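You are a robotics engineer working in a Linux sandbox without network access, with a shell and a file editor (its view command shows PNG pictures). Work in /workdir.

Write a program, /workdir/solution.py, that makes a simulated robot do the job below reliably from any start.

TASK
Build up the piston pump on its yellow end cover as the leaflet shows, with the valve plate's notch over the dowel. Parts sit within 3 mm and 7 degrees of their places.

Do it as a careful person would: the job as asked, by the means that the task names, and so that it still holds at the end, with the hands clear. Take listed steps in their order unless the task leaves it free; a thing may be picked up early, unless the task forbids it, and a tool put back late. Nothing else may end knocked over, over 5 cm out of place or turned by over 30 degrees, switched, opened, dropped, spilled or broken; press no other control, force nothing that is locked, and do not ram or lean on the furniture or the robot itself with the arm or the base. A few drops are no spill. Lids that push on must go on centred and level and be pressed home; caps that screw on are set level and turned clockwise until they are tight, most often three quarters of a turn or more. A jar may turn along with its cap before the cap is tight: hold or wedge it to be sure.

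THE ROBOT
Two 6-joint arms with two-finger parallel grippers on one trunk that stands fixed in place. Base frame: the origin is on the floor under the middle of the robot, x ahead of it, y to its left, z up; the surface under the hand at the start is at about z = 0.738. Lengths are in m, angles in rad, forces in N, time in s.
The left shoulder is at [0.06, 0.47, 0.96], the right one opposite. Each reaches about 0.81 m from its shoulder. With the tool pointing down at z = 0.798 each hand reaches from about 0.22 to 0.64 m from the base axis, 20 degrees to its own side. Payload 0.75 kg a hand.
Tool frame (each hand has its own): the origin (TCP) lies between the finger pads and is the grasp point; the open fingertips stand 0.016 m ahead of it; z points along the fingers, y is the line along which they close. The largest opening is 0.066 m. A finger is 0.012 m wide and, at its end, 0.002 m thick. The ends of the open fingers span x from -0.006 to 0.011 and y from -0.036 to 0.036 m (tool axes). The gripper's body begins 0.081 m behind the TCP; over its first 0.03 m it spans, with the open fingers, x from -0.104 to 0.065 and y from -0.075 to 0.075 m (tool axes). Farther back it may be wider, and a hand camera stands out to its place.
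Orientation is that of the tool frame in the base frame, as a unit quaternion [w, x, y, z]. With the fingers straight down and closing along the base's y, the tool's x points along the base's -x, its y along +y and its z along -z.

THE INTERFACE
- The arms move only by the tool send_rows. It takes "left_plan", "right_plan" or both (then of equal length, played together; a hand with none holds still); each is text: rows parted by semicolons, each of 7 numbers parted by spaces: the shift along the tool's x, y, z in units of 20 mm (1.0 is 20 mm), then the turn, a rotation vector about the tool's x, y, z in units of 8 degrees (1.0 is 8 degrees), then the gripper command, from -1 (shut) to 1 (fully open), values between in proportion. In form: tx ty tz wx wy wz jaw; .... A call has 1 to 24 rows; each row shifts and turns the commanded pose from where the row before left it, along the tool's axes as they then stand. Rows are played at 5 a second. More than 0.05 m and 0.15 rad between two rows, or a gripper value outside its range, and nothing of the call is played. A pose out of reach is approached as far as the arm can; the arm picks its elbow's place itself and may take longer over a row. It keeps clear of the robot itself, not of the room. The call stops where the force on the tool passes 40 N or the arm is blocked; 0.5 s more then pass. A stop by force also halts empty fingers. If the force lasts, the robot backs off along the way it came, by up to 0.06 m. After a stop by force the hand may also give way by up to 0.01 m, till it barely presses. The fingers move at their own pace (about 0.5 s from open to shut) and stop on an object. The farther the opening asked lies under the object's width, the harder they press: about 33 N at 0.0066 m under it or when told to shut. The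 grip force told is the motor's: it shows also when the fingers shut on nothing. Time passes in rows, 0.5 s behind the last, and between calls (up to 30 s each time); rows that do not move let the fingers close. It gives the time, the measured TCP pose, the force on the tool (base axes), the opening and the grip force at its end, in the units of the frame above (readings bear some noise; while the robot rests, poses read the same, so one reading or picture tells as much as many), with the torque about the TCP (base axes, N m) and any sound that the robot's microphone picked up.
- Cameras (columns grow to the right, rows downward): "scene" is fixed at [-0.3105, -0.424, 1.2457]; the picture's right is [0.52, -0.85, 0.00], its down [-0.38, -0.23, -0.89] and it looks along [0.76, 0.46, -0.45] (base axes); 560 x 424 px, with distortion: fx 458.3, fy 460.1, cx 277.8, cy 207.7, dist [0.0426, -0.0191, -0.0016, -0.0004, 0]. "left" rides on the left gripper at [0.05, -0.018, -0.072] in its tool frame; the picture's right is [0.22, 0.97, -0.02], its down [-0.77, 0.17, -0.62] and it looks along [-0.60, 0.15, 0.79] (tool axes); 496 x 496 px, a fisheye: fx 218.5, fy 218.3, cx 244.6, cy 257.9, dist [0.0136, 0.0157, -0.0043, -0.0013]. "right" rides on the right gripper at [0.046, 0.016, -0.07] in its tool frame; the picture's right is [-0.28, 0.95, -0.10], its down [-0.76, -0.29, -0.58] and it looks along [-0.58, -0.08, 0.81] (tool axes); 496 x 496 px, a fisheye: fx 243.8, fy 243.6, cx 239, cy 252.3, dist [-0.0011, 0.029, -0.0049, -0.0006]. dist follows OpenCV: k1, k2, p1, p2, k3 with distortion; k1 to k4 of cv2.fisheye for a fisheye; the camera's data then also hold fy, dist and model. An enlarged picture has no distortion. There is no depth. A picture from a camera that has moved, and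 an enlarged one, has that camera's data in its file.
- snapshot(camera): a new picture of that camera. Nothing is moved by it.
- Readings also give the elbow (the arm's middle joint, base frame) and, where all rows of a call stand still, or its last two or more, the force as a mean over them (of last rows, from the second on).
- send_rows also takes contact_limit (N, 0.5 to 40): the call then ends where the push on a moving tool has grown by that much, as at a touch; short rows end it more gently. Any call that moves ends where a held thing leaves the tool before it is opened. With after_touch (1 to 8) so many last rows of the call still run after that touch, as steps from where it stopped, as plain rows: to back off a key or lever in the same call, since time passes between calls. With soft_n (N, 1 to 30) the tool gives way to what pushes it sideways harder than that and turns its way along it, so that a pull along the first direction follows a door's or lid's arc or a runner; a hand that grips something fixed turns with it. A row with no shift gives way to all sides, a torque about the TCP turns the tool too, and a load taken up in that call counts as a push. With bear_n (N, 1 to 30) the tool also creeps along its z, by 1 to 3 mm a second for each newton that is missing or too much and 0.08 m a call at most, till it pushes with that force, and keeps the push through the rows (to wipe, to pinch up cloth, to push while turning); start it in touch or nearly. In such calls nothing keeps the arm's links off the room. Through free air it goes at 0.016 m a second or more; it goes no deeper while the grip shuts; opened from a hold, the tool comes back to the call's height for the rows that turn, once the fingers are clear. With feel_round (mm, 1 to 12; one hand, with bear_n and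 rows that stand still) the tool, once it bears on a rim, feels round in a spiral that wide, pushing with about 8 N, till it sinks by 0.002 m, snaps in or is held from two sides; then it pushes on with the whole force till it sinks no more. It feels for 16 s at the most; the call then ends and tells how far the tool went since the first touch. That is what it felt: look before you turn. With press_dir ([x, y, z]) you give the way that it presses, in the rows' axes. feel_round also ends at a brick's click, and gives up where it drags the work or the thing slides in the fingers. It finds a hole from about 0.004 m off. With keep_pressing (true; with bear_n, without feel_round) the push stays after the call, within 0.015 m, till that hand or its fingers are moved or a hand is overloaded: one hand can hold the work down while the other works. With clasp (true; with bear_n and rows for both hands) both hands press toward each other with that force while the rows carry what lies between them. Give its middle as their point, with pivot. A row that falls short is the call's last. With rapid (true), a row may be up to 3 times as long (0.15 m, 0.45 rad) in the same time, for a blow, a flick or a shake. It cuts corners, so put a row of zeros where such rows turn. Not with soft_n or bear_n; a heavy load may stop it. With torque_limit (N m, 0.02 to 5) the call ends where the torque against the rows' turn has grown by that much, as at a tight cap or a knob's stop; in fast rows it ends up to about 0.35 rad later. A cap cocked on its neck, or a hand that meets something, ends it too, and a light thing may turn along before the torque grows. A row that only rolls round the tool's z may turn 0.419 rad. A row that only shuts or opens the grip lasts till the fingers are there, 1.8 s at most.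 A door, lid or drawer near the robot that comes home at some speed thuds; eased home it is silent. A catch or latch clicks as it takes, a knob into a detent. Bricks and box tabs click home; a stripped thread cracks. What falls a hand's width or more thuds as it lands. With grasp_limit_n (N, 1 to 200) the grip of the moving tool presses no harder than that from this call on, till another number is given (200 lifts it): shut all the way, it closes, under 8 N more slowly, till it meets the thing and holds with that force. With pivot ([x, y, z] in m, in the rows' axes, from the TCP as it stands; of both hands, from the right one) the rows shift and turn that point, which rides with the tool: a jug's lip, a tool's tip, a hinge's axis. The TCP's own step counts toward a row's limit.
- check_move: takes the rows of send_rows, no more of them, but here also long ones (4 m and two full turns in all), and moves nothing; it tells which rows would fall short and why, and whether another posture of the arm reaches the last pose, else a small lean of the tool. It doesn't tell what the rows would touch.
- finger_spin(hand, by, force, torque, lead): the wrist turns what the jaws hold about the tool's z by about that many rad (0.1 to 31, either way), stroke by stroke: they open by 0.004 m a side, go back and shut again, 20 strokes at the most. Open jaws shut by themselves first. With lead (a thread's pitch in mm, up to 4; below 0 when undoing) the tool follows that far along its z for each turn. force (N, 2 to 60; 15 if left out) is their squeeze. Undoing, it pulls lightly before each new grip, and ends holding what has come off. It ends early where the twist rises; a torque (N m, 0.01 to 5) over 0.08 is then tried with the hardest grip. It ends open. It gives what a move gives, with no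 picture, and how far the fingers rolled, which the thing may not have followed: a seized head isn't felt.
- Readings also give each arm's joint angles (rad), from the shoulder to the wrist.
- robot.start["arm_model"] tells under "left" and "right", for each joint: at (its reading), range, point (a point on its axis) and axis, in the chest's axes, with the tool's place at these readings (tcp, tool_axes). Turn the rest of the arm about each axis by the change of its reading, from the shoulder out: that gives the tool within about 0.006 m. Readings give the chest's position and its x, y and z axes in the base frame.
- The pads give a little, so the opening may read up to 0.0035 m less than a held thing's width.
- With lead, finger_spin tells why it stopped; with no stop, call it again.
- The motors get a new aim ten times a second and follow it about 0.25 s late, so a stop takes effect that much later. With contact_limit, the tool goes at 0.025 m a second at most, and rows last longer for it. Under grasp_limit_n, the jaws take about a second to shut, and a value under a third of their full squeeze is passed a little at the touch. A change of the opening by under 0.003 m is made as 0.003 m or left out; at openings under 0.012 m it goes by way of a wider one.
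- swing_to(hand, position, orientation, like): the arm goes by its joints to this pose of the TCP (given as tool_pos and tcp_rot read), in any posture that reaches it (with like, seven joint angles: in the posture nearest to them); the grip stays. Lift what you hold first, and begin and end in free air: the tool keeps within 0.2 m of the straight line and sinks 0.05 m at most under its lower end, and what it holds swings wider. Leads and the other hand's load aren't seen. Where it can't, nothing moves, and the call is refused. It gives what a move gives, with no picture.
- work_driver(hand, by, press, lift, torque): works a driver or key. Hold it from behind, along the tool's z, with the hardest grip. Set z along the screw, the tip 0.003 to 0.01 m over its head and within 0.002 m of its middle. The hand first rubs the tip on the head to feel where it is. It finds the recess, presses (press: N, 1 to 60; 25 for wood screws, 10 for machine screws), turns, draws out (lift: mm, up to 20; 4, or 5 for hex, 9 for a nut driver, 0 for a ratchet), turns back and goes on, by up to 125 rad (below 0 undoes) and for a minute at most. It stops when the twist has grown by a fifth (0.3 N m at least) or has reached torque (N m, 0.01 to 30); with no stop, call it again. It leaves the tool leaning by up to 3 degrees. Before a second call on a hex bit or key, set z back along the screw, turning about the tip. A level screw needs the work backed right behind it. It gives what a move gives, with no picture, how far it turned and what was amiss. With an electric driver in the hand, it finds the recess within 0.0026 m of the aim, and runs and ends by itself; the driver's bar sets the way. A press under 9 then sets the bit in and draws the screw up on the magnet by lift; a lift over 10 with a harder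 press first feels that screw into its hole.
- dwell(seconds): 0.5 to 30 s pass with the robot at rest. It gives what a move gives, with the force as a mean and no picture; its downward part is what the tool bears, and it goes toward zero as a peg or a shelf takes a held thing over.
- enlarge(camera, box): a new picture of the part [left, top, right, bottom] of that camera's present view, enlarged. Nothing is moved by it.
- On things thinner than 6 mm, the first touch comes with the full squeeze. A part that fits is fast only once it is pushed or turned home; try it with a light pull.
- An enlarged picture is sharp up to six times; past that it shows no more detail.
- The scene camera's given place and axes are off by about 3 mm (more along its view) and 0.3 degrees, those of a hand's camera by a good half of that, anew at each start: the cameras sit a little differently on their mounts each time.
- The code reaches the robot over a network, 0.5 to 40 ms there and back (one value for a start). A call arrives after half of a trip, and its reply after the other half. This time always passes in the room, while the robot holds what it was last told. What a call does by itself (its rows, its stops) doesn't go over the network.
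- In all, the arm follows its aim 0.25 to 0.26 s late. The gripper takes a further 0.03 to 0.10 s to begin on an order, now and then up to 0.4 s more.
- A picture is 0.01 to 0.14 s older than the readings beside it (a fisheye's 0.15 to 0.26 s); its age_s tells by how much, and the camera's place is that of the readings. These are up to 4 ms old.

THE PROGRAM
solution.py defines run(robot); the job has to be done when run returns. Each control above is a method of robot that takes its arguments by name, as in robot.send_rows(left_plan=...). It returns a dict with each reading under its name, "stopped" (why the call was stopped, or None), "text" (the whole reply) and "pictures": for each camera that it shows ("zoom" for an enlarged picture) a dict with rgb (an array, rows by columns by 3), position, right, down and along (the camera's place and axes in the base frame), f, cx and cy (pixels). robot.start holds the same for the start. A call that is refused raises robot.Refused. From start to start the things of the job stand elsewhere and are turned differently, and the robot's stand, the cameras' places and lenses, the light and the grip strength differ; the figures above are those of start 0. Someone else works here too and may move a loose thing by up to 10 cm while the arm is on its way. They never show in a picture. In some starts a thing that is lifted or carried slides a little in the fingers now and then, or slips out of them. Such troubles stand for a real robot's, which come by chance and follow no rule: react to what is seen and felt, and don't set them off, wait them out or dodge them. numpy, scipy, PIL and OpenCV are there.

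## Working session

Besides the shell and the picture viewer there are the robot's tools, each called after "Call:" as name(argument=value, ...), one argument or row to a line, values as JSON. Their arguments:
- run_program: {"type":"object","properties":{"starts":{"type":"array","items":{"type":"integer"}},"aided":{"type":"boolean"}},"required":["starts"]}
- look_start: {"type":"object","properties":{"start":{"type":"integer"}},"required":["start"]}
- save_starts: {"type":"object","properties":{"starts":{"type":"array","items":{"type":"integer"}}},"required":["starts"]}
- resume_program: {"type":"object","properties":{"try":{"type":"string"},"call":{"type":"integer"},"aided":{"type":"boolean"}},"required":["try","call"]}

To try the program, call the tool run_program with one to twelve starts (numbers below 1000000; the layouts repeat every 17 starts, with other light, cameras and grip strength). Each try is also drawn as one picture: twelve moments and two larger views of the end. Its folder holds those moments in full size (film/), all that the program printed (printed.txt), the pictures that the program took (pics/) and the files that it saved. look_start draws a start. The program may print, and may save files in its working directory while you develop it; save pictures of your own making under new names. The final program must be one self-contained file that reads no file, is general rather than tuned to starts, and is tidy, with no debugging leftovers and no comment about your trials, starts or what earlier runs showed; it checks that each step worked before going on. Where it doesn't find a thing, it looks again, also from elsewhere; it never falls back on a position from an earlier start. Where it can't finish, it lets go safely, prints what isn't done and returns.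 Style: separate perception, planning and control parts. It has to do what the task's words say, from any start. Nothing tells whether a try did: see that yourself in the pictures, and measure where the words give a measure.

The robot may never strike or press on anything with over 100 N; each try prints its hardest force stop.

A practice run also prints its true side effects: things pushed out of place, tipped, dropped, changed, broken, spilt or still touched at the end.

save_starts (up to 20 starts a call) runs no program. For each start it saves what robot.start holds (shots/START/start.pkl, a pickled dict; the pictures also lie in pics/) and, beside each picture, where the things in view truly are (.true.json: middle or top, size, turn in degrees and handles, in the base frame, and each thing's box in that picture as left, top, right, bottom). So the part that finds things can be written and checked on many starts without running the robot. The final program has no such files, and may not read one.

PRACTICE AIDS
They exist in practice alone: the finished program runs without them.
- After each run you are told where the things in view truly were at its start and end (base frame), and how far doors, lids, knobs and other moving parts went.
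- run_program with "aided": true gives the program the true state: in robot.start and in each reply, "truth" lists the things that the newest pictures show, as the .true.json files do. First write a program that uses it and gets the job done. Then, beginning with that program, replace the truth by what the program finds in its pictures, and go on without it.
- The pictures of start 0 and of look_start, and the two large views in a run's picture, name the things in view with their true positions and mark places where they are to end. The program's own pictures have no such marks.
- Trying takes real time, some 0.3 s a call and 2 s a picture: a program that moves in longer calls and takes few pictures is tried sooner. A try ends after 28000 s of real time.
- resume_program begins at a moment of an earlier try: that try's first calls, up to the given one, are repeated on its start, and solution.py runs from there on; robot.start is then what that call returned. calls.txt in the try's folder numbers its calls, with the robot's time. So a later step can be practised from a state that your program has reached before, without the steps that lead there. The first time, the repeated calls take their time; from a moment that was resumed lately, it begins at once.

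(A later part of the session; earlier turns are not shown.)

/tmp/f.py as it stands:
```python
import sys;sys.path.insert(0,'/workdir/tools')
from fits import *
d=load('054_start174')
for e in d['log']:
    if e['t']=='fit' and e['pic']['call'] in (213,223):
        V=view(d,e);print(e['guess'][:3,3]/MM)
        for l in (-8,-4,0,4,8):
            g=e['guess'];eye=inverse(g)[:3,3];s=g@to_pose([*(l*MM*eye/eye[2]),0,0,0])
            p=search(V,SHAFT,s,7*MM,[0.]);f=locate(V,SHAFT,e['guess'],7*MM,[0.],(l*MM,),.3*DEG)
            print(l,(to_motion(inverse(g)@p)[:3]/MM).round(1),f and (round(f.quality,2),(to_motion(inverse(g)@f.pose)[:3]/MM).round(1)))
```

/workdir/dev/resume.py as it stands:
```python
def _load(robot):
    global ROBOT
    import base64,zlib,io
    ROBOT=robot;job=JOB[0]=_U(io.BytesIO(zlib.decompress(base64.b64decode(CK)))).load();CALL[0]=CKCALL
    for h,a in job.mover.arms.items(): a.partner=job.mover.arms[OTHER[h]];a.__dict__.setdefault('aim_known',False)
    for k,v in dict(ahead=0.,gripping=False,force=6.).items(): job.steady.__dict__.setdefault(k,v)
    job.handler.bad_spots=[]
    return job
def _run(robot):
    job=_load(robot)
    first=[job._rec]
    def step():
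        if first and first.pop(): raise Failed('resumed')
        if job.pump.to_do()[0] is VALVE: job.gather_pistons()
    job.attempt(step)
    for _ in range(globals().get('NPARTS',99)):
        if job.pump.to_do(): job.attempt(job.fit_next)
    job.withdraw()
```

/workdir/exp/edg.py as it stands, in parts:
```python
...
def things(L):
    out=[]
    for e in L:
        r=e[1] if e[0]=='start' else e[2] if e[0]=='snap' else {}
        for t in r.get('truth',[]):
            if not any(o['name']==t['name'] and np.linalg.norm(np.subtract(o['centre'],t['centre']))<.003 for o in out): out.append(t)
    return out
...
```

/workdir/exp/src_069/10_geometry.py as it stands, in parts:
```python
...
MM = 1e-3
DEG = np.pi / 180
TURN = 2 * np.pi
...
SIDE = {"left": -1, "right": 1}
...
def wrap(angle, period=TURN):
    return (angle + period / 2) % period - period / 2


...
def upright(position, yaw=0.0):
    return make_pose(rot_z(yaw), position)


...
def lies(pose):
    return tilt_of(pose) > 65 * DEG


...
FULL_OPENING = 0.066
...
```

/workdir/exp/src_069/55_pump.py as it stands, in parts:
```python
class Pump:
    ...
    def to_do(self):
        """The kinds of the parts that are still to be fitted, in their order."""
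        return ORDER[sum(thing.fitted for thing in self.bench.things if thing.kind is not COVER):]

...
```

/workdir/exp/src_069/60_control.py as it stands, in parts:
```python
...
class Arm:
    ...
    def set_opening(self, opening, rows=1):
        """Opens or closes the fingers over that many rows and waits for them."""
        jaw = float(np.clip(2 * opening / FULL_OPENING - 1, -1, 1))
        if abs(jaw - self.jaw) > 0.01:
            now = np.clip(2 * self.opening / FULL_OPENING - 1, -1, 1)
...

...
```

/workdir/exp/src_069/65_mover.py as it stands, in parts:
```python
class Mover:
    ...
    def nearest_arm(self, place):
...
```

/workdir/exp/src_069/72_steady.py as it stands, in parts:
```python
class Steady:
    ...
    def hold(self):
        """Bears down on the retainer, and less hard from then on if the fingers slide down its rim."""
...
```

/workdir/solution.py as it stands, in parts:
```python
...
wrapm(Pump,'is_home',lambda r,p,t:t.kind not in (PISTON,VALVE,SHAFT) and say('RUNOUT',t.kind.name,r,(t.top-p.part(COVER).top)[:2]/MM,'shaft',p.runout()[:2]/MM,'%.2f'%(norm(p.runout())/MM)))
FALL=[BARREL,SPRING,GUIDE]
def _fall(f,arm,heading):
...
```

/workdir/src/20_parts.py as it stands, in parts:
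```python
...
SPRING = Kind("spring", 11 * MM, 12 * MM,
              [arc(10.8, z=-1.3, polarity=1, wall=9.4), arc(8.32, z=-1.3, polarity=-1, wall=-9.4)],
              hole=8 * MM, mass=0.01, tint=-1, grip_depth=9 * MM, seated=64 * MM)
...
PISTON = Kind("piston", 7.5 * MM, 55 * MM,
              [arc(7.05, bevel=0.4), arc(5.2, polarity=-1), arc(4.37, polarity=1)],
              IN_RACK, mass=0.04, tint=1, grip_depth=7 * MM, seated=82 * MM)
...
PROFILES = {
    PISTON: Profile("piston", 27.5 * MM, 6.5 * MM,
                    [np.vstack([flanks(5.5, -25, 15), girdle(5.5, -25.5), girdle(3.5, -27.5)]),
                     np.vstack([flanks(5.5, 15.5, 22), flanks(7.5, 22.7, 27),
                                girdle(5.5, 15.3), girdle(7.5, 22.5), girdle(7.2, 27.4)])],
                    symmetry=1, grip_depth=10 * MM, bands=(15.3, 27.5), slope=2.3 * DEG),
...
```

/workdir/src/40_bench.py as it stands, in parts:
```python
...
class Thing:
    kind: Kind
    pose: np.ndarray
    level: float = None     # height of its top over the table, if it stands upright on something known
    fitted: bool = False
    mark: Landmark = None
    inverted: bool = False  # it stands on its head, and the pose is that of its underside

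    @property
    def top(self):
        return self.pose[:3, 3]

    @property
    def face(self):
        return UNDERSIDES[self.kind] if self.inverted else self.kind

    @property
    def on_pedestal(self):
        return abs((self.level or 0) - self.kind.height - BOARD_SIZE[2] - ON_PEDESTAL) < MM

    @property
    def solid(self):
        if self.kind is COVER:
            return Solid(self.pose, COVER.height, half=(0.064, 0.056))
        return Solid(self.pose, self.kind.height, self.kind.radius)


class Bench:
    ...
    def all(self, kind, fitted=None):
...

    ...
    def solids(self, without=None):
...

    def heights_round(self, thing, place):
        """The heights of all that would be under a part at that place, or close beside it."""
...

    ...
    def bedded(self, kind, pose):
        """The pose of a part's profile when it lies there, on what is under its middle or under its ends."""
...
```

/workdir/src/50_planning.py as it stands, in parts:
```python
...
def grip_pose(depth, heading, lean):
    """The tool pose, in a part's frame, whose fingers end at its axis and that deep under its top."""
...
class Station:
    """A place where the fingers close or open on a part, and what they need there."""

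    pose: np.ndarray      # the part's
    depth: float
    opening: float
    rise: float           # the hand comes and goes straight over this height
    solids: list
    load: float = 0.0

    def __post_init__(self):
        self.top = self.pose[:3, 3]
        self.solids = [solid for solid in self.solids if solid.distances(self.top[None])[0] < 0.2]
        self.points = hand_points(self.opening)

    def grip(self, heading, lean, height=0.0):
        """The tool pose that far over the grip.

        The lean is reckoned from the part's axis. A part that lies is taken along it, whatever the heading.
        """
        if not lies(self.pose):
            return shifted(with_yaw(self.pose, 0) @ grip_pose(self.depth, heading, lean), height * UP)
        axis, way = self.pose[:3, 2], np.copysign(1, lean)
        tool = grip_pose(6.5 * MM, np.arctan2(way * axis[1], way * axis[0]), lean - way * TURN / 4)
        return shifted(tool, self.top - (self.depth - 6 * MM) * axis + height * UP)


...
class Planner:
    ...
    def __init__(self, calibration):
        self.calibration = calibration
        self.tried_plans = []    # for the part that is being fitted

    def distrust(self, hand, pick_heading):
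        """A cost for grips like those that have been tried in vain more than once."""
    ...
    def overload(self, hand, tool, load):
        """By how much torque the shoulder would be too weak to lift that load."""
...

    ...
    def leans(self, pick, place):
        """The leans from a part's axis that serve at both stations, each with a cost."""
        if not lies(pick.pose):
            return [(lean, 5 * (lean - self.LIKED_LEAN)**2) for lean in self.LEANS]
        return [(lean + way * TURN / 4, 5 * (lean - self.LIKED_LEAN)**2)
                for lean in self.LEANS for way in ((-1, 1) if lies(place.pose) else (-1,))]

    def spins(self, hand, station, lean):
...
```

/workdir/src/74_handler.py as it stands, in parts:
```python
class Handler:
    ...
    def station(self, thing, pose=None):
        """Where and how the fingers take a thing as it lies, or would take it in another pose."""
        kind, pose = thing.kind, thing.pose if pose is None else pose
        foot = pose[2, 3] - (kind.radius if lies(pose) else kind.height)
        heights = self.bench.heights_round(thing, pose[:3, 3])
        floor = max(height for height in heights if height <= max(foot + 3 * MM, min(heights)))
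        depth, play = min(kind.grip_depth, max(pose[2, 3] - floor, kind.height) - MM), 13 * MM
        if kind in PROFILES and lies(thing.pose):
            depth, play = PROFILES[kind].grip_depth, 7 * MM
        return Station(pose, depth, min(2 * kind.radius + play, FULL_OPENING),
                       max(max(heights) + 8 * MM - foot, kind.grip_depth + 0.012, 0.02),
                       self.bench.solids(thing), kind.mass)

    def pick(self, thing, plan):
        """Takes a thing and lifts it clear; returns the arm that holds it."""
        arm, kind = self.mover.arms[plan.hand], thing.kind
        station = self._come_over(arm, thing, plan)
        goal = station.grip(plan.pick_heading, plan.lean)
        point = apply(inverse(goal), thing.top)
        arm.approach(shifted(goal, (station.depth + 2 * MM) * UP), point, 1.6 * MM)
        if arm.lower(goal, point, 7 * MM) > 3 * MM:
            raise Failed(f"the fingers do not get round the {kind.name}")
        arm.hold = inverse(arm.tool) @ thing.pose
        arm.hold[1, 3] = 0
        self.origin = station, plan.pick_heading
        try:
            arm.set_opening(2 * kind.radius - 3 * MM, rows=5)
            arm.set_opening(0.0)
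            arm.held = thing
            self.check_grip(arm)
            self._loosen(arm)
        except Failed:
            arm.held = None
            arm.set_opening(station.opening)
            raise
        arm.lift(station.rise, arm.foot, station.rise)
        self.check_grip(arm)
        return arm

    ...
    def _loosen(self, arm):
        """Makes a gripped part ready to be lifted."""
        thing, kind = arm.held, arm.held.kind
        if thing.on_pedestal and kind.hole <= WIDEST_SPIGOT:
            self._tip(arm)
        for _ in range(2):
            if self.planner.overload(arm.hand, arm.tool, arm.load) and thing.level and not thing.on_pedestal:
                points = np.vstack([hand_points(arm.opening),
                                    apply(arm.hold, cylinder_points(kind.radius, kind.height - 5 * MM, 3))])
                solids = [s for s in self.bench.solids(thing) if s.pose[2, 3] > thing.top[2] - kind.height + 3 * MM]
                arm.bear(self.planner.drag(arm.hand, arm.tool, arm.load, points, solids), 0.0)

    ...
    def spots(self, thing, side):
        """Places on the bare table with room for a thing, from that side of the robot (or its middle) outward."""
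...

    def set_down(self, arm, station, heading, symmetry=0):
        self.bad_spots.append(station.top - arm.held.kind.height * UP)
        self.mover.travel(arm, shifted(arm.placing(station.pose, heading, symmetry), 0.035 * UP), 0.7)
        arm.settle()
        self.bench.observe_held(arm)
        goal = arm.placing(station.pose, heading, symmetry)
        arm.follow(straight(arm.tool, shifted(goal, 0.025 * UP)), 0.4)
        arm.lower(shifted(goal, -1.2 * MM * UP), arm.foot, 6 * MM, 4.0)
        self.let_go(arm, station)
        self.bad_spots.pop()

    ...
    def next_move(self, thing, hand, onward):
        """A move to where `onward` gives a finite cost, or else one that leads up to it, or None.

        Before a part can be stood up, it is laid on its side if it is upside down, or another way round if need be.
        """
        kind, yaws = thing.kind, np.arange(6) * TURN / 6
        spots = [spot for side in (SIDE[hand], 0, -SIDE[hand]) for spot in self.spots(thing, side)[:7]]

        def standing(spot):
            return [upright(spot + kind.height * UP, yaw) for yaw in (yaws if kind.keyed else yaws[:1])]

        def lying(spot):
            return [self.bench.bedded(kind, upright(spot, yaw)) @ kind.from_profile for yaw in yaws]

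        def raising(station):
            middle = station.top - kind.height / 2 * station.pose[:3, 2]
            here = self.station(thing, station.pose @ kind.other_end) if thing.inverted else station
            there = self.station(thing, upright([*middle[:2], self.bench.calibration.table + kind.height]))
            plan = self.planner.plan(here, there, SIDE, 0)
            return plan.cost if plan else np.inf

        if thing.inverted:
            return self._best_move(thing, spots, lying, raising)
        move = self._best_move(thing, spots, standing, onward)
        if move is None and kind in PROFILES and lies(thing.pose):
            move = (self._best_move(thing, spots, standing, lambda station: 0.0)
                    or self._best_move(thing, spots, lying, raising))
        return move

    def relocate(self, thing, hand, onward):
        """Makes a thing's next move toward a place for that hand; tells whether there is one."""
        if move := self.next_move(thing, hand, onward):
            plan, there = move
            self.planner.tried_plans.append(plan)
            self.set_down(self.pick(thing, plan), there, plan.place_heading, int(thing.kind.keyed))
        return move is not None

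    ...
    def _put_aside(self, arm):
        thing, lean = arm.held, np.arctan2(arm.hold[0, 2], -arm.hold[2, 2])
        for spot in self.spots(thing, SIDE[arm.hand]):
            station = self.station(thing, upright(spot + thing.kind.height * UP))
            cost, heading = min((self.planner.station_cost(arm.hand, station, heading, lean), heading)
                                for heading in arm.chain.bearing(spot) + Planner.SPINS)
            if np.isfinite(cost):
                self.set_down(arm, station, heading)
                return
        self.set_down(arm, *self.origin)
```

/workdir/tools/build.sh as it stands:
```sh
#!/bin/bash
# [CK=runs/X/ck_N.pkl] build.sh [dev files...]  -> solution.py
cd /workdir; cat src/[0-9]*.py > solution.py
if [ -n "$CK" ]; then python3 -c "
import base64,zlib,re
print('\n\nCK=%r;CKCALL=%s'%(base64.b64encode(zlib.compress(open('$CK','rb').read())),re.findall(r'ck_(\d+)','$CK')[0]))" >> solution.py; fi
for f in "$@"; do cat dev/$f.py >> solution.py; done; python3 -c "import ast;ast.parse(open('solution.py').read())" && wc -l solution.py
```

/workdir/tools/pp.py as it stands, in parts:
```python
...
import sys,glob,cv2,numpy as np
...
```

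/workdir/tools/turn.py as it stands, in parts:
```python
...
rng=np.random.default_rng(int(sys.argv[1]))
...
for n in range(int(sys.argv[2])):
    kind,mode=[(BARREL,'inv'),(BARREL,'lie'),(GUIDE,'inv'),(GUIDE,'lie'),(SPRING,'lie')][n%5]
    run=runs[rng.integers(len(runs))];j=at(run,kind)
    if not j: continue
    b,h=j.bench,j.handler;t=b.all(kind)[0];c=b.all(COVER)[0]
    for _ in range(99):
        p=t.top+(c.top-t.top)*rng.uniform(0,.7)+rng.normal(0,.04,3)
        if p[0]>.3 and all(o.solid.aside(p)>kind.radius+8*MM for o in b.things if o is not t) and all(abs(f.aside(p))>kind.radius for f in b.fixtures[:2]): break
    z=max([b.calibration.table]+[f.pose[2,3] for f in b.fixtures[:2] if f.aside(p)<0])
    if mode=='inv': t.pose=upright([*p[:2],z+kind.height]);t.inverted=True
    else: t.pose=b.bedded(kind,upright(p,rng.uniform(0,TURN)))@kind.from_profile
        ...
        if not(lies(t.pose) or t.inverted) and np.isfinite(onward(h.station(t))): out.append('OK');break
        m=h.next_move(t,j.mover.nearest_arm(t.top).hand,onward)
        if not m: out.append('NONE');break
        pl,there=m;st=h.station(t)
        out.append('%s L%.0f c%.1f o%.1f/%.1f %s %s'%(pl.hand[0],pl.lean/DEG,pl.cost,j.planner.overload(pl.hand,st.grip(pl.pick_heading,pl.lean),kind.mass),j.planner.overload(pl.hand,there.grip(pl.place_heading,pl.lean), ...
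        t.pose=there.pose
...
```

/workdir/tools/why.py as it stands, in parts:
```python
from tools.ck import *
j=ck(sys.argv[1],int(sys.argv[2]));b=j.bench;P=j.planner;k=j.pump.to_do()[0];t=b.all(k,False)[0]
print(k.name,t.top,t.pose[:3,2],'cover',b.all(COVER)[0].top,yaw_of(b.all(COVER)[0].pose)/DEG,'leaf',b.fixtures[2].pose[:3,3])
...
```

View /workdir/v/a.png

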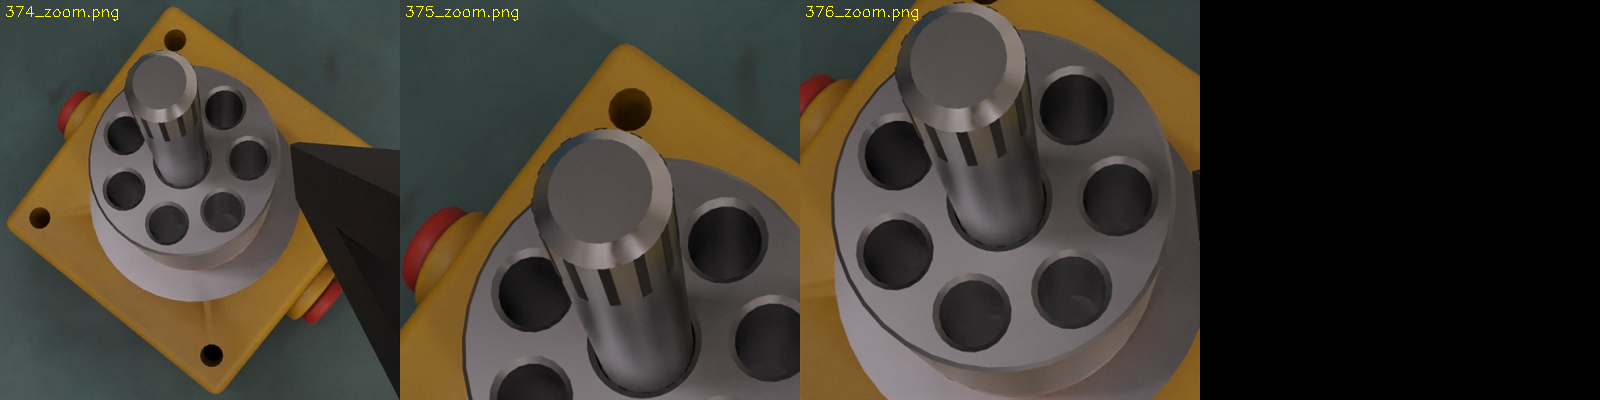

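```bash
cd /workdir; sed -i 's/t=b.all(k,False)\[0\]/t=(b.all(k,False)+[Thing(k,upright(b.last_seen.get(k,0)))])[0]/' tools/why.py; python3 -m tools.why 071_start260 378; python3 tools/pp.py 071_start260 415-440 400 4
```

```text
spring [0.58 0.01 0.75] [0. 0. 1.] cover [ 0.48 -0.01  0.77] -80.466635359116 leaf [0.7  0.02 0.88]
rise 0.021 depth 0.009000000000000001
left -41.44429265448817
 0    .       .       .       .       .       .       .       .       .       .       .       .       .       .       .       .       .       .   
10    .       .       .       .       .       .       .       .       .       .       .       .       .       .       .       .       .       .   
20    .       .       .       .       .       .       .       .       .       .       .       .       .       .       .       .       .       .   
27    .       .       .       .       .       .       .       .       .       .       .       .       .       .       .       .       .       .   
33    .       .       .       .       .       .       .      -9/7     .     -22/7   -22/7     .       .       .       .       .       .       .   
39    .       .       .       .       .       .      -2/4   -10/7     .     -22/7   -22/7   -22/7     .       .       .       .       .       .   
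44    .       .       .       .       .       .      -6/4   -10/7   -19/7   -24/7   -20/7   -22/7     .       .       .       .       .       .   
49    .       .       .       .       .     -14/0   -14/0   -14/0     .       .     -20/7   -22/7   -22/7     .       .       .       .       .   
55    .       .       .       .       .     -30/0   -30/0   -30/0     .       .     -30/0   -30/0     .       .       .       .       .       .   
right 42.86599575142194
 0    .       .       .       .       .       .       .       .       .       .       .       .       .       .       .       .       .       .   
10    .       .       .       .       .       .       .       .       .       .       .       .       .       .       .       .       .       .   
20    .       .       .       .       .       .       .       .       .       .       .       .       .       .       .       .       .       .   
27    .       .       .       .       .       .       .       .       .       .       .       .       .       .       .       .       .       .   
33    .       .       .       .       .       .       .       .       .       .       .       .       .       .       .       .       .       .   
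39    .       .       .       .       .       .       .     -21/7   -22/7   -22/7   -22/7     .       .       .       .       .       .       .   
44    .       .       .       .       .       .       .     -22/7   -22/7   -20/7   -24/7     .       .       .       .       .       .       .   
49    .       .       .       .       .       .     -22/7   -22/7     .       .     -25/7   -21/7     .       .       .       .       .       .   
55    .       .       .       .       .       .     -30/0   -30/0     .       .       .     -30/0     .       .       .       .       .       .   
0 [0.   0.   0.74] 0.2 2.0 (0.0, 0.0)
1 [0.37 0.26 0.75] 0.009 0.0 (0.095, 0.135)
2 [ 0.5  -0.27  0.77] 0.03 0.0 (0.048, 0.088)
3 [0.7  0.02 0.88] 0.12 0.004 (0.1485, 0.21)
4 [ 0.48 -0.01  0.77] 0.032 0.0 (0.064, 0.056)
5 [ 0.48 -0.01  0.78] 0.008 0.029 (0.0, 0.0)
6 [ 0.48 -0.01  0.88] 0.13 0.0075 (0.0, 0.0)
7 [ 0.48 -0.01  0.83] 0.044 0.029 (0.0, 0.0)
8
```

View /workdir/v/a.png

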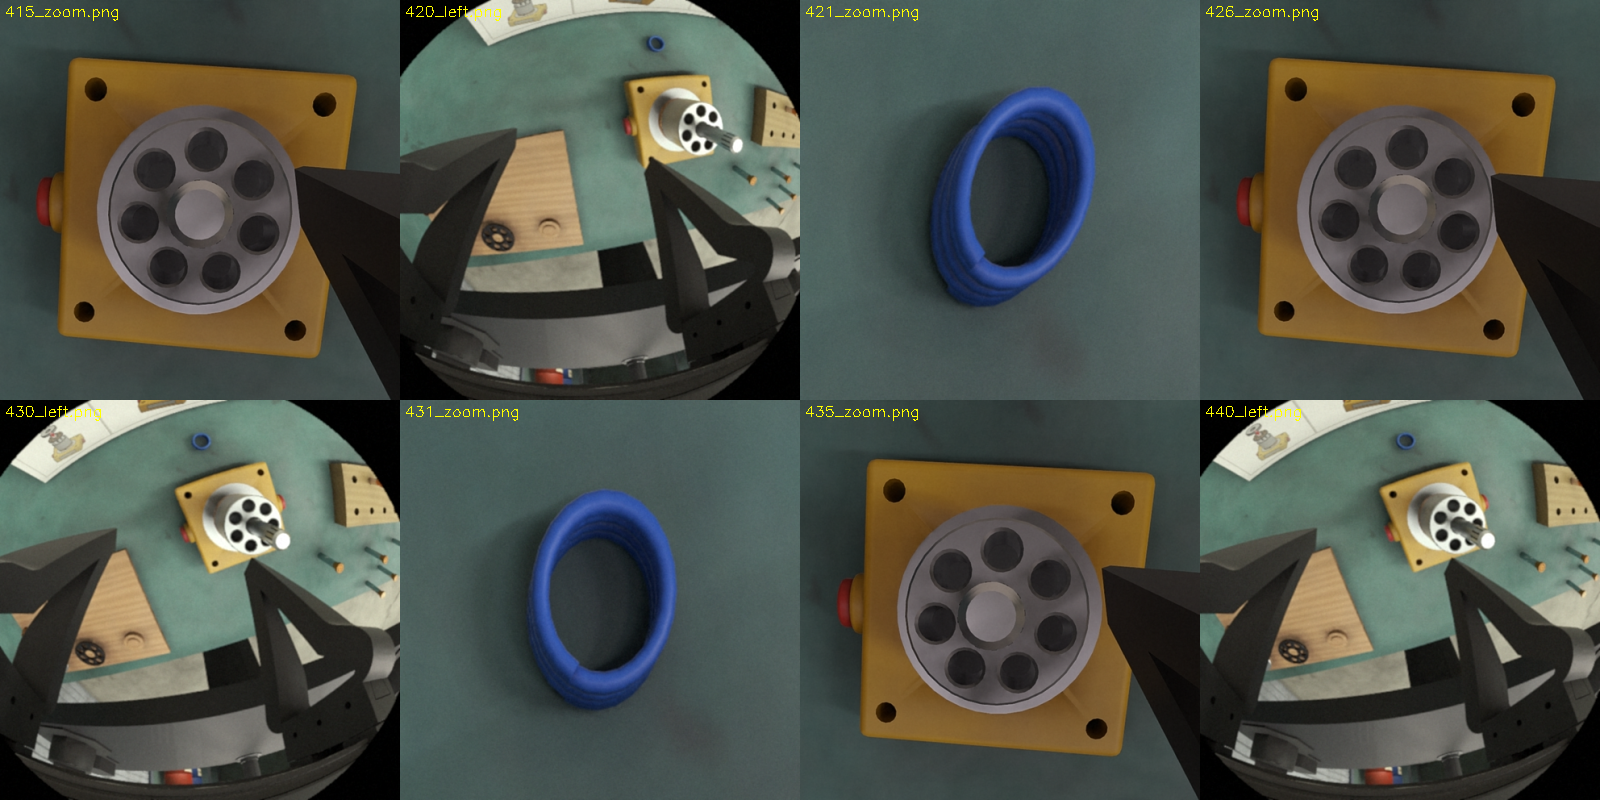

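```bash
cd /workdir; grep -n "def grips" -B14 -A32 src/60_control.py; grep -n "def lift" -A22 src/60_control.py; grep -n "SPINS\|LEANS\|Station(\|\.station(" src/*.py | cut -c1-170
```

```text
92-    @property
93-    def tool(self):
94-        return self.calibration.tool(self.stance)
95-
96-    @property
97-    def camera(self):
98-        return self.calibration.camera(self.stance)
99-
100-    @property
101-    def foot(self):
102-        """The middle of the held part's lower end, in the tool frame."""
103-        return apply(self.hold, -self.held.kind.height * UP)
104-
105-    @property
106:    def grips(self):
107-        """Whether the fingers stand as far apart as the held part is wide."""
108-        return -5.5 * MM < self.opening - 2 * self.held.kind.radius < 1.5 * MM
109-
110-    def _read(self, reply):
111-        """Takes the joint angles that agree best with all of the rounded readings."""
112-        joints = np.delete(np.array(reply[self.hand + "_joint angles"], float), 2)
113-        back = inverse(self.chain.forward(joints))
114-        weights = np.array([10, 10, 10, 1, 1, 1])
115-        rows = np.vstack([adjoint(back) @ self.chain.screws(joints) * weights[:, None], np.eye(6)])
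116-        wanted = np.append(to_motion(back @ read_tool(reply, self.hand)) * weights, np.zeros(6))
117-        self.joints = joints + np.linalg.lstsq(rows, wanted, rcond=None)[0]
118-        self.opening = reply[self.hand + "_width"]
119-        self.upward_force = reply[self.hand + "_ft_force"][2]
120-
121-    def _call(self, control, **arguments):
122-        try:
123-            return getattr(self.robot, control)(**arguments)
124-        except self.robot.Refused as refusal:
125-            raise Failed(str(refusal)) from refusal
126-
127-    def _rows(self, start, end, jaw):
128-        motion = to_motion(inverse(self.chain.forward(start)) @ self.chain.forward(end))
129-        if norm(motion[:3]) > 0.049 or norm(motion[3:]) > 0.148:
130-            middle = (start + end) / 2
131-            return self._rows(start, middle, jaw) + self._rows(middle, end, jaw)
132-        return [" ".join(f"{v:.6f}" for v in (*motion[:3] / 0.02, *motion[3:] / (8 * DEG), jaw))]
133-
134-    def _send(self, aims, jaws=None):
135-        """Plays one row for each set of joint aims."""
136-        rows = []
137-        for aim, jaw in zip(aims, [self.jaw] * len(aims) if jaws is None else jaws):
138-            aim = np.clip(self.aim + wrap(aim - self.aim), Chain.LOWER, Chain.UPPER)
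306:    def lift(self, height, point, gentle=0.0):
307-        """Goes straight up, in short corrected steps over the first, gentle part of the way."""
308-        start = self.tool
309-        for rise in np.linspace(0, gentle, int(gentle / 0.011) + 2)[1:] if gentle else []:
310-            self.step(shifted(start, rise * UP), point, free=False)
311-        if height > gentle + 2 * MM:
312-            self.follow(straight(self.tool, shifted(start, height * UP)), 0.4)
313-
314-    def settle(self):
315-        """Waits until the arm has stopped creeping."""
316-        for _ in range(4):
317-            before = self.tool
318-            self._send([self.aim])
319-            if norm(self.tool[:3, 3] - before[:3, 3]) < 0.35 * MM:
320-                return
321-
322-    def set_opening(self, opening, rows=1):
323-        """Opens or closes the fingers over that many rows and waits for them."""
324-        jaw = float(np.clip(2 * opening / FULL_OPENING - 1, -1, 1))
325-        if abs(jaw - self.jaw) > 0.01:
326-            now = np.clip(2 * self.opening / FULL_OPENING - 1, -1, 1)
327-            jaws = [*np.linspace(now, jaw, rows + 1)[1:], jaw]
328-            self._send([self.aim] * len(jaws), jaws)
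src/50_planning.py:109:    SPINS = np.arange(5, 360, 10) * DEG
src/50_planning.py:110:    LEANS = np.array([0, 10, 20, 27, 33, 39, 44, 49, 55]) * DEG
src/50_planning.py:155:                   for lean, spin in itertools.product(self.LEANS[3:7], self.SPINS))
src/50_planning.py:160:            return [(lean, 5 * (lean - self.LIKED_LEAN)**2) for lean in self.LEANS]
src/50_planning.py:162:                for lean in self.LEANS for way in ((-1, 1) if lies(place.pose) else (-1,))]
src/50_planning.py:168:        return self.SPINS
src/50_planning.py:243:        options = itertools.product(np.arange(0, 0.2, 0.02), [spin % TURN, *self.SPINS], [lean, *self.LEANS])
src/55_pump.py:99:        return Station(shifted(self.seat(kind), self.release(kind) * UP), kind.grip_depth,
src/72_steady.py:27:        return Station(upright(self.pump.part(RETAINER).top), 11 * MM, FULL_OPENING, 0.03, self.bench.solids())
src/74_handler.py:20:        return Station(pose, depth, min(2 * kind.radius + play, FULL_OPENING),
src/74_handler.py:52:        station, inverted = self.station(thing), thing.inverted
src/74_handler.py:61:            station = self.station(thing)
src/74_handler.py:131:        here = self.station(thing)
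src/74_handler.py:134:            for there in (self.station(thing, pose) for pose in poses_at(spot)):
src/74_handler.py:158:            here = self.station(thing, station.pose @ kind.other_end) if thing.inverted else station
src/74_handler.py:159:            there = self.station(thing, upright([*middle[:2], self.bench.calibration.table + kind.height]))
src/74_handler.py:188:        station = self.station(thing)
src/74_handler.py:200:            station = self.station(thing, upright(spot + thing.kind.height * UP))
src/74_handler.py:202:                                for heading in arm.chain.bearing(spot) + Planner.SPINS)
src/78_job.py:29:            if onward(self.handler.station(piston)):
src/78_job.py:43:            return self.planner.plan(station, self.pump.station(kind), ["right"] if kind is PISTON else SIDE,
src/78_job.py:53:                       if not (lies(thing.pose) or thing.inverted) and (plan := way(self.handler.station(thing)))]
src/78_job.py:79:            self.handler.let_go(arm, self.pump.station(kind))
```

```bash
cd /workdir; grep -n "def placing" -A22 src/60_control.py
```

```text
247:    def placing(self, pose, heading, symmetry):
248-        """The tool pose that gives the held part a pose, with a heading near the given one."""
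249-        turn = wrap(heading - heading_of(inverse(with_yaw(pose, 0)) @ pose @ inverse(self.hold)))
250-        if symmetry:
251-            turn -= wrap(turn, TURN / symmetry)
252-        return pose @ upright((0, 0, 0), turn) @ inverse(self.hold)
253-
254-    def miss(self, goal, point):
255-        return apply(self.tool, point) - apply(goal, point)
256-
257-    def approach(self, goal, point, tolerance):
258-        """Comes down onto a pose in free air, and again from higher while the point ends too far aside."""
259-        for rise in np.array([0, 14, 14, 14, 14, 14]) * MM:
260-            if rise:
261-                self.step(shifted(goal, rise * UP), point)
262-            for height in np.array([36, 24, 14, 9, 5.5, 3, 1, 0]) * MM:
263-                if self.miss(goal, point)[2] > height + 0.7 * MM:
264-                    self.step(shifted(goal, height * UP), point)
265-                *aside, above = self.miss(goal, point)
266-                if above < 1.7 * MM and norm(aside) < tolerance:
267-                    return
268-                if above > height + 0.011:
269-                    raise Failed("something is in the way")
```

```bash
cd /workdir; python3 - <<'E'
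from tools.sub import sub
sub('40_bench.py','''    inverted: bool = False  # it stands on its head, and the pose is that of its underside
''','''    inverted: bool = False  # it stands on its head, and the pose is that of its underside
    endwise: bool = False   # it lies where the fingers have to take it by its ends
''')
sub('40_bench.py','''    @property
    def face(self):''','''    @property
    def width(self):
        return self.kind.height if self.endwise else 2 * self.kind.radius

    @property
    def face(self):''')
sub('60_control.py','self.opening - 2 * self.held.kind.radius <','self.opening - self.held.width <')
sub('50_planning.py','''    load: float = 0.0

    def __post_init__(self):
        self.top''','''    load: float = 0.0
    endwise: bool = False

    def __post_init__(self):
        self.top''')
sub('50_planning.py','''        The lean is reckoned from the part's axis. A part that lies is taken along it, whatever the heading.
''','''        The lean is reckoned from the part's axis. A part that lies is taken along it, whatever the heading,
        or a quarter turn from that if by its ends.
''')
sub('50_planning.py','''        tool = grip_pose(6.5 * MM, np.arctan2(way * axis[1], way * axis[0]), lean - way * TURN / 4)
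''','''        heading = np.arctan2(way * axis[1], way * axis[0]) + self.endwise * TURN / 4
        tool = grip_pose(6.5 * MM, heading, lean - way * TURN / 4)
''')
sub('50_planning.py','''        self.tried_plans = []    # for the part that is being fitted
''','''        self.tried_plans = []    # for the part that is being fitted
        self.stagger = (0.0, 0.0)    # added to the leans and the spins of the grips that are considered
''')
sub('50_planning.py','''        if not lies(pick.pose):
            return [(lean, 5 * (lean - self.LIKED_LEAN)**2) for lean in self.LEANS]
        return [(lean + way * TURN / 4, 5 * (lean - self.LIKED_LEAN)**2)
                for lean in self.LEANS for way in ((-1, 1) if lies(place.pose) else (-1,))]
''','''        ways = (0,) if not lies(pick.pose) else (-1, 1) if lies(place.pose) else (-1,)
        return [(lean + way * TURN / 4, 5 * (lean - self.LIKED_LEAN)**2)
                for lean in self.LEANS + self.stagger[0] for way in ways]
''')
sub('50_planning.py','''        return self.SPINS

''','''        return self.SPINS + self.stagger[1]

''')
sub('20_parts.py','''    @property
    def from_profile(self):''','''    def lowest(self, pose):
        """The height of what the part rests on, standing or lying."""
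        return pose[2, 3] - (self.radius if lies(pose) else self.height)

    @property
    def from_profile(self):''')
sub('74_handler.py','''        foot = pose[2, 3] - (kind.radius if lies(pose) else kind.height)
        heights = self.bench.heights_round(thing, pose[:3, 3])
''','''        foot, heights = kind.lowest(pose), self.bench.heights_round(thing, pose[:3, 3])
''')
sub('74_handler.py','''        if kind in PROFILES and lies(thing.pose):
            depth, play = PROFILES[kind].grip_depth, 7 * MM
        return Station(pose, depth, min(2 * kind.radius + play, FULL_OPENING),
                       max(max(heights) + 8 * MM - foot, kind.grip_depth + 0.012, 0.02),
                       self.bench.solids(thing), kind.mass)
''','''        if thing.endwise:
            depth = kind.height / 2 + 6 * MM
        elif kind in PROFILES and lies(thing.pose):
            depth, play = PROFILES[kind].grip_depth, 7 * MM
        return Station(pose, depth, min(thing.width + play, FULL_OPENING),
                       max(max(heights) + 8 * MM - foot, kind.grip_depth + 0.012, 0.02),
                       self.bench.solids(thing), kind.mass, thing.endwise)
''')
sub('74_handler.py','arm.hold[1, 3] = 0\n','arm.hold[1, 3] = thing.endwise * arm.hold[1, 2] * kind.height / 2\n')
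sub('74_handler.py','arm.set_opening(2 * kind.radius - 3 * MM, rows=5)','arm.set_opening(thing.width - 3 * MM, rows=5)')
sub('74_handler.py','''        for _ in range(2):
            if self.planner.overload(arm.hand, arm.tool, arm.load) and thing.level and not thing.on_pedestal:
''','''        slides = lies(thing.pose) or thing.level and not thing.on_pedestal
        for _ in range(2):
            if slides and self.planner.overload(arm.hand, arm.tool, arm.load):
''')
sub('74_handler.py','s.pose[2, 3] > thing.top[2] - kind.height + 3 * MM]','s.pose[2, 3] > kind.lowest(thing.pose) + 3 * MM]')
sub('74_handler.py','''    def set_down(self, arm, station, heading, symmetry=0):
''','''    def set_down(self, arm, station, heading, keyed=False):
        symmetry = int(keyed or station.endwise)
''')
sub('74_handler.py','''        kind, yaws = thing.kind, np.arange(6) * TURN / 6
''','''        kind, yaws = thing.kind, np.arange(12) * TURN / 12
''')
sub('74_handler.py','(yaws if kind.keyed else yaws[:1])','(yaws[::2] if kind.keyed else yaws[:1])')
sub('74_handler.py','''    def relocate(self, thing, hand, onward):
        """Makes a thing's next move toward a place for that hand; tells whether there is one."""
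        if move := self.next_move(thing, hand, onward):
            plan, there = move
            self.planner.tried_plans.append(plan)
            self.set_down(self.pick(thing, plan), there, plan.place_heading, int(thing.kind.keyed))
''','''    def _grip_cost(self, thing, endwise):
        thing.endwise = endwise
        plan = self.planner.plan(self.station(thing), self.station(thing), SIDE, 0)
        return plan.cost + 4 * endwise if plan else np.inf

    def _find_grip(self, thing):
        """Tells whether a thing can be taken at all: by its ends or with a grip between the usual ones, if need be."""
        ways = {False, lies(thing.pose) and thing.kind in PROFILES and thing.kind.height < FULL_OPENING}
        for count in range(20):
            self.planner.stagger = wrap(count * np.array([0.755, 0.57]), 1) * [6 * DEG, 10 * DEG]
            cost, thing.endwise = min((self._grip_cost(thing, way), way) for way in ways)
            if np.isfinite(cost):
                return True
        return False

    def relocate(self, thing, hand, onward):
        """Makes a thing's next move toward a place for that hand; tells whether there is one."""
        move = self.next_move(thing, hand, onward) if self._find_grip(thing) else None
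        self.planner.stagger = (0.0, 0.0)
        if move:
            plan, there = move
            self.planner.tried_plans.append(plan)
            self.set_down(self.pick(thing, plan), there, plan.place_heading, thing.kind.keyed)
''')
s=open('tools/turn.py').read()
s=s.replace("m=h.next_move(t,j.mover.nearest_arm(t.top).hand,onward)","m=h._find_grip(t) and h.next_move(t,j.mover.nearest_arm(t.top).hand,onward);sg=any(j.planner.stagger);j.planner.stagger=(0,0)").replace("out.append('NONE')","out.append('NONE %s'%m)").replace("(pl.hand[0],","(pl.hand[0]+'E'*int(t.endwise)+'S'*sg,").replace("    b,h=j.bench","    j.planner.stagger=(0,0);b,h=j.bench").replace("(SPRING,'lie')][n%5]","(SPRING,'lie'),(PISTON,'lie'),(SPRING,'up')][n%7]").replace("t=b.all(kind)[0]","t=b.all(kind,False)[0]").replace("if mode=='inv': t.pose=upright([*p[:2],z+kind.height]);t.inverted=True","if mode!='lie': t.pose=upright([*p[:2],z+kind.height]);t.inverted=mode=='inv'").replace("rng.uniform(0,.7)+rng.normal(0,.04,3)","rng.uniform(0,1)+rng.normal(0,.05,3)").replace("kind.radius+8*MM","kind.radius+4*MM")
open('tools/turn.py','w').write(s)
E
cat > tools/why2.py <<'E'
from tools.ck import *
for run,c,pose in (('071_start260',378,None),('071_start263',332,(.87,.48))):
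    j=ck(run,c);b=j.bench;P=j.planner;P.stagger=(0,0);k=j.pump.to_do()[0];h=j.handler
    p=b.last_seen[k]
    t=Thing(k,upright(p) if pose is None else b.bedded(k,upright(p-np.append(pose,0)*.022,np.arctan2(pose[1],pose[0])))@k.from_profile);b.things.append(t)
    def onward(st):
        pl=P.plan(st,j.pump.station(k),SIDE,k.symmetry);return pl.cost if pl else np.inf
    t0=time.process_time();print(h._find_grip(t),t.endwise,P.stagger/DEG);m=h.next_move(t,'left',onward);print(m and (m[0],m[1].top),time.process_time()-t0)
E
python3 -m tools.why2; python3 -m tools.turn 1 21 > /tmp/a & python3 -m tools.turn 2 21 >/tmp/b; wait; cat /tmp/a /tmp/b | sed 's/ o0.0\/0.0//g' | cut -c1-170
```

```text
True False [-1.35 -1.5 ]
(Plan(hand='left', lean=np.float64(0.657116463375865), pick_heading=np.float64(5.09733369242017), place_heading=np.float64(4.60197107484051), cost=np.float64(5.149790623328874)), array([0.31, 0.04, 0.75])) 1.57233051
True True [0. 0.]
(Plan(hand='left', lean=np.float64(-0.8901179185171081), pick_heading=np.float64(5.216554941863842), place_heading=np.float64(4.383590937260584), cost=np.float64(1.1441606370612367)), array([0.49, 0.28, 0.78])) 0.404936591
248 | cylind | inv | [0.51 0.19] | l L33 c0.4 lie [0.32 0.06] | l L-51 c2.2 o0.3/0.0 up [0.25 0.22] | OK | 4s
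239 | cylind | lie | [0.38 0.19] | l L-51 c0.6 up [0.59 0.22] | OK | 1s
248 | ball g | inv | [ 0.33 -0.14] | r L44 c4.8 lie [0.3  0.04] | l L-51 c5.0 up [0.25 0.18] | OK | 4s
248 | ball g | lie | [0.5  0.23] | l L-51 c1.9 up [0.25 0.18] | OK | 1s
247 | spring | lie | [0.45 0.07] | l L-51 c4.2 up [0.31 0.06] | OK | 1s
247 | piston | lie | [ 0.36 -0.12] | r L-63 c2.7 up [ 0.39 -0.16] | OK | 1s
242 | spring | up | [0.49 0.2 ] | OK | 0s
250 | cylind | inv | [ 0.31 -0.12] | r L44 c0.7 lie [ 0.43 -0.21] | r L-57 c0.5 up [ 0.27 -0.26] | OK | 6s
254 | cylind | lie | [0.48 0.18] | l L-80 c1.4 o0.1/0.0 lie [0.58 0.34] | l L-57 c0.3 up [0.59 0.36] | OK | 4s
237 | ball g | inv | [0.39 0.04] | l L39 c1.6 lie [0.38 0.4 ] | l L-51 c2.5 up [0.33 0.16] | OK | 3s
248 | ball g | lie | [0.5 0.2] | l L-63 c2.0 lie [0.26 0.18] | l L-51 c2.2 up [0.25 0.18] | OK | 3s
234 | spring | lie | [0.59 0.17] | lE L110 c1.2 lie [0.28 0.08] | l L110 c1.4 lie [0.29 0.07] | r L-51 c3.2 up [0.29 0.08] | OK | 6s
247 | piston | lie | [ 0.36 -0.06] | r L117 c5.5 lie [ 0.41 -0.17] | r L-63 c2.1 up [ 0.39 -0.16] | OK | 3s
243 | spring | up | [0.5  0.13] | OK | 0s
236 | cylind | inv | [ 0.44 -0.19] | r L33 c0.3 lie [ 0.37 -0.19] | r L-57 c0.2 up [ 0.35 -0.18] | OK | 6s
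241 | cylind | lie | [0.57 0.1 ] | l L129 c1.3 o0.6/0.0 lie [0.27 0.22] | l L-57 c0.4 up [0.27 0.24] | OK | 3s
254 | ball g | inv | [ 0.38 -0.03] | r L39 c2.6 lie [ 0.48 -0.44] | r L-46 c4.2 up [ 0.33 -0.02] | OK | 6s
238 | ball g | lie | [0.62 0.14] | l L110 c2.0 lie [0.34 0.  ] | l L-51 c2.7 up [0.33 0.  ] | OK | 2s
231 | spring | lie | [0.49 0.05] | l L-57 c2.3 lie [0.28 0.16] | l L-51 c2.4 up [0.27 0.16] | OK | 4s
244 | piston | lie | [0.3  0.14] | l L110 c4.5 lie [0.32 0.04] | l L-63 c2.5 up [0.31 0.02] | OK | 4s
236 | spring | up | [0.36 0.07] | OK | 0s
250 | cylind | inv | [ 0.32 -0.19] | r L49 c1.3 lie [ 0.4  -0.18] | r L-57 c3.1 up [ 0.41 -0.2 ] | OK | 7s
237 | cylind | lie | [0.54 0.14] | l L117 c0.9 lie [0.32 0.42] | l L-57 c0.2 up [0.31 0.4 ] | OK | 3s
236 | ball g | inv | [ 0.56 -0.01] | l L44 c3.8 lie [0.37 0.37] | l L-51 c2.4 up [0.55 0.22] | OK | 6s
248 | ball g | lie | [0.47 0.21] | l L-70 c1.4 lie [0.26 0.18] | l L-51 c2.2 up [0.25 0.18] | OK | 4s
248 | spring | lie | [ 0.35 -0.05] | rE L-46 c6.8 up [ 0.31 -0.18] | OK | 1s
251 | piston | lie | [ 0.31 -0.04] | r L110 c4.0 lie [ 0.27 -0.03] | r L-63 c3.0 up [ 0.27 -0.06] | OK | 4s
245 | spring | up | [ 0.36 -0.07] | OK | 0s
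254 | cylind | inv | [0.48 0.2 ] | l L33 c0.3 lie [0.59 0.38] | l L-57 c1.9 o0.6/0.0 up [0.59 0.36] | OK | 2s
232 | cylind | lie | [0.53 0.14] | l L-57 c1.3 up [0.57 0.36] | OK | 1s
240 | ball g | inv | [ 0.38 -0.05] | r L39 c1.9 lie [ 0.51 -0.51] | r L-51 c2.3 up [ 0.37 -0.16] | OK | 6s
247 | ball g | lie | [0.49 0.06] | l L-63 c1.9 lie [0.31 0.07] | l L-51 c2.4 up [0.31 0.06] | OK | 5s
239 | spring | lie | [ 0.34 -0.05] | r L100 c2.3 lie [ 0.29 -0.05] | l L-51 c5.8 up [ 0.29 -0.06] | OK | 3s
249 | piston | lie | [ 0.38 -0.12] | r L-57 c2.3 up [ 0.29 -0.06] | OK | 1s
241 | spring | up | [0.32 0.04] | OK | 1s
244 | cylind | inv | [0.51 0.4 ] | l L33 c0.3 lie [0.52 0.3 ] | l L-57 c0.2 up [0.53 0.34] | OK | 3s
240 | cylind | lie | [0.46 0.22] | l L-57 c0.5 up [0.63 0.28] | OK | 1s
233 | ball g | inv | [ 0.57 -0.01] | NONE False | 2s
254 | ball g | lie | [ 0.38 -0.03] | r L-51 c3.4 up [ 0.39 -0.12] | OK | 1s
233 | spring | lie | [0.52 0.09] | l L117 c1.1 lie [0.37 0.11] | l L-51 c2.1 up [0.37 0.12] | OK | 3s
246 | piston | lie | [ 0.46 -0.05] | r L-63 c2.2 up [ 0.41 -0.12] | OK | 1s
239 | spring | up | [ 0.39 -0.16] | OK | 1s
```

```bash
cd /workdir; python3 - <<'E'
from tools.sub import sub
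sub('74_handler.py','''            plan = self.planner.plan(here, there, SIDE, 0)
            return plan.cost if plan else np.inf

        if thing.inverted:
''','''            plan = self.planner.plan(replace(here, endwise=False), there, SIDE, 0)
            return plan.cost if plan else np.inf

        if thing.inverted or thing.endwise:
''')
sub('74_handler.py','''        for spot in self.spots(thing, SIDE[arm.hand]):
''','''        for spot in [] if thing.endwise else self.spots(thing, SIDE[arm.hand]):
''')
s=open('dev/resume.py').read()
s=s.replace("    job.handler.bad_spots=[]\n","    job.handler.bad_spots=[];job.planner.stagger=(0.,0.)\n")
open('dev/resume.py','w').write(s)
E
python3 -m tools.why2; CK=runs/071_start263/ck_332.pkl tools/build.sh hooks resume x_fall3 x_upto; sed -i 's/^FALL=\[BARREL,SPRING,GUIDE\]/FALL=[SPRING,GUIDE]/' solution.py; grep -c . runs/071_start263/calls.txt; sed -n '330,334p' runs/071_start263/calls.txt | cut -c1-80
```

```text
True False [-1.35 -1.5 ]
(Plan(hand='left', lean=np.float64(0.657116463375865), pick_heading=np.float64(5.09733369242017), place_heading=np.float64(4.60197107484051), cost=np.float64(5.149790623328874)), array([0.31, 0.04, 0.75])) 1.6005187109999999
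True True [0. 0.]
(Plan(hand='left', lean=np.float64(-0.8901179185171081), pick_heading=np.float64(5.216554941863842), place_heading=np.float64(5.235987755982988), cost=np.float64(0.9448498478450591)), array([0.51, 0.29, 0.77])) 1.4136773779999998
2978 solution.py
397
330 400.1 s enlarge
331 400.3 s enlarge
332 400.5 s enlarge
333 403.9 s send_rows
334 407.1 s send_rows
```

Call:
resume_program(
  try="071_start263",
  call=332,
  aided=true,
)

```text
start 263: the program ran to its end; ended at 968 s after 372 calls; force stops 0; side effects: none; picture: runs/072_start263/film.png
truly, at the start (base frame, m): valve plate middle [0.318, 0.069, 0.764], turned 165.0 degrees; cylinder barrel middle [0.295, 0.353, 0.764], turned -167.0 degrees; barrel spring middle [0.337, 0.129, 0.757], turned -56.0 degrees; ball guide middle [0.583, 0.195, 0.75], turned -78.0 degrees; retainer plate middle [0.281, 0.148, 0.763], turned 120.0 degrees; drive shaft middle [0.709, -0.261, 0.811], turned 48.0 degrees; thrust plate middle [0.246, 0.229, 0.765], turned 142.0 degrees; pump piston middle [0.555, -0.328, 0.77], turned -10.0 degrees; pump piston middle [0.541, -0.245, 0.77], turned -139.0 degrees; pump piston middle [0.596, -0.403, 0.77], turned 15.0 degrees; pump piston middle [0.719, -0.377, 0.77], turned -145.0 degrees; pump piston middle [0.643, 0.007, 0.77], turned 97.0 degrees; pump piston middle [0.658, -0.194, 0.774], turned -132.0 degrees; pump piston middle [0.612, -0.367, 0.77], turned 118.0 degrees; parts board middle [0.326, 0.169, 0.753], turned -66.0 degrees; pump end cover middle [0.558, -0.027, 0.761], turned -58.0 degrees
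truly, at the end (base frame, m): valve plate middle [0.559, -0.027, 0.778], turned -58.0 degrees; cylinder barrel middle [0.559, -0.028, 0.804], turned -58.0 degrees; barrel spring middle [0.51, 0.027, 0.753], turned -121.0 degrees; ball guide middle [0.583, 0.195, 0.75], turned -78.0 degrees; retainer plate middle [0.281, 0.148, 0.763], turned 119.0 degrees; drive shaft middle [0.558, -0.027, 0.817], turned 79.0 degrees; thrust plate middle [0.246, 0.229, 0.765], turned 142.0 degrees; pump piston middle [0.555, -0.328, 0.77], turned -10.0 degrees; pump piston middle [0.541, -0.245, 0.77], turned -139.0 degrees; pump piston middle [0.596, -0.403, 0.77], turned 15.0 degrees; pump piston middle [0.719, -0.377, 0.77], turned -145.0 degrees; pump piston middle [0.415, -0.123, 0.77], turned 96.0 degrees; pump piston middle [0.657, -0.192, 0.774], turned -131.0 degrees; pump piston middle [0.612, -0.367, 0.77], turned 118.0 degrees; pump end cover middle [0.558, -0.028, 0.761], turned -58.0 degrees; parts board middle [0.325, 0.169, 0.753], turned -66.0 degrees
Trying again: resumed
Trying again: the cylinder barrel is the other way up
fall spring [0.44 0.07 0.86] 33.87245078503128
Trying again: let fall
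Trying again: the spring is out of reach
Trying again: the spring is out of reach
Trying again: the spring is out of reach
Trying again: the spring is out of reach
Trying again: the spring is out of reach
Trying again: the spring is out of reach
e 2877, in f
    r=old(*a,**k)
  File "solution.py", line 2778, in fit_next
    thing, self.plan = self.choose(kind)
                       ~~~~~~~~~~~^^^^^^
  File "solution.py", line 2767, in choose
    raise Failed(f"the {kind.name} is out of reach")
<run_path>.Failed: the spring is out of reach
```

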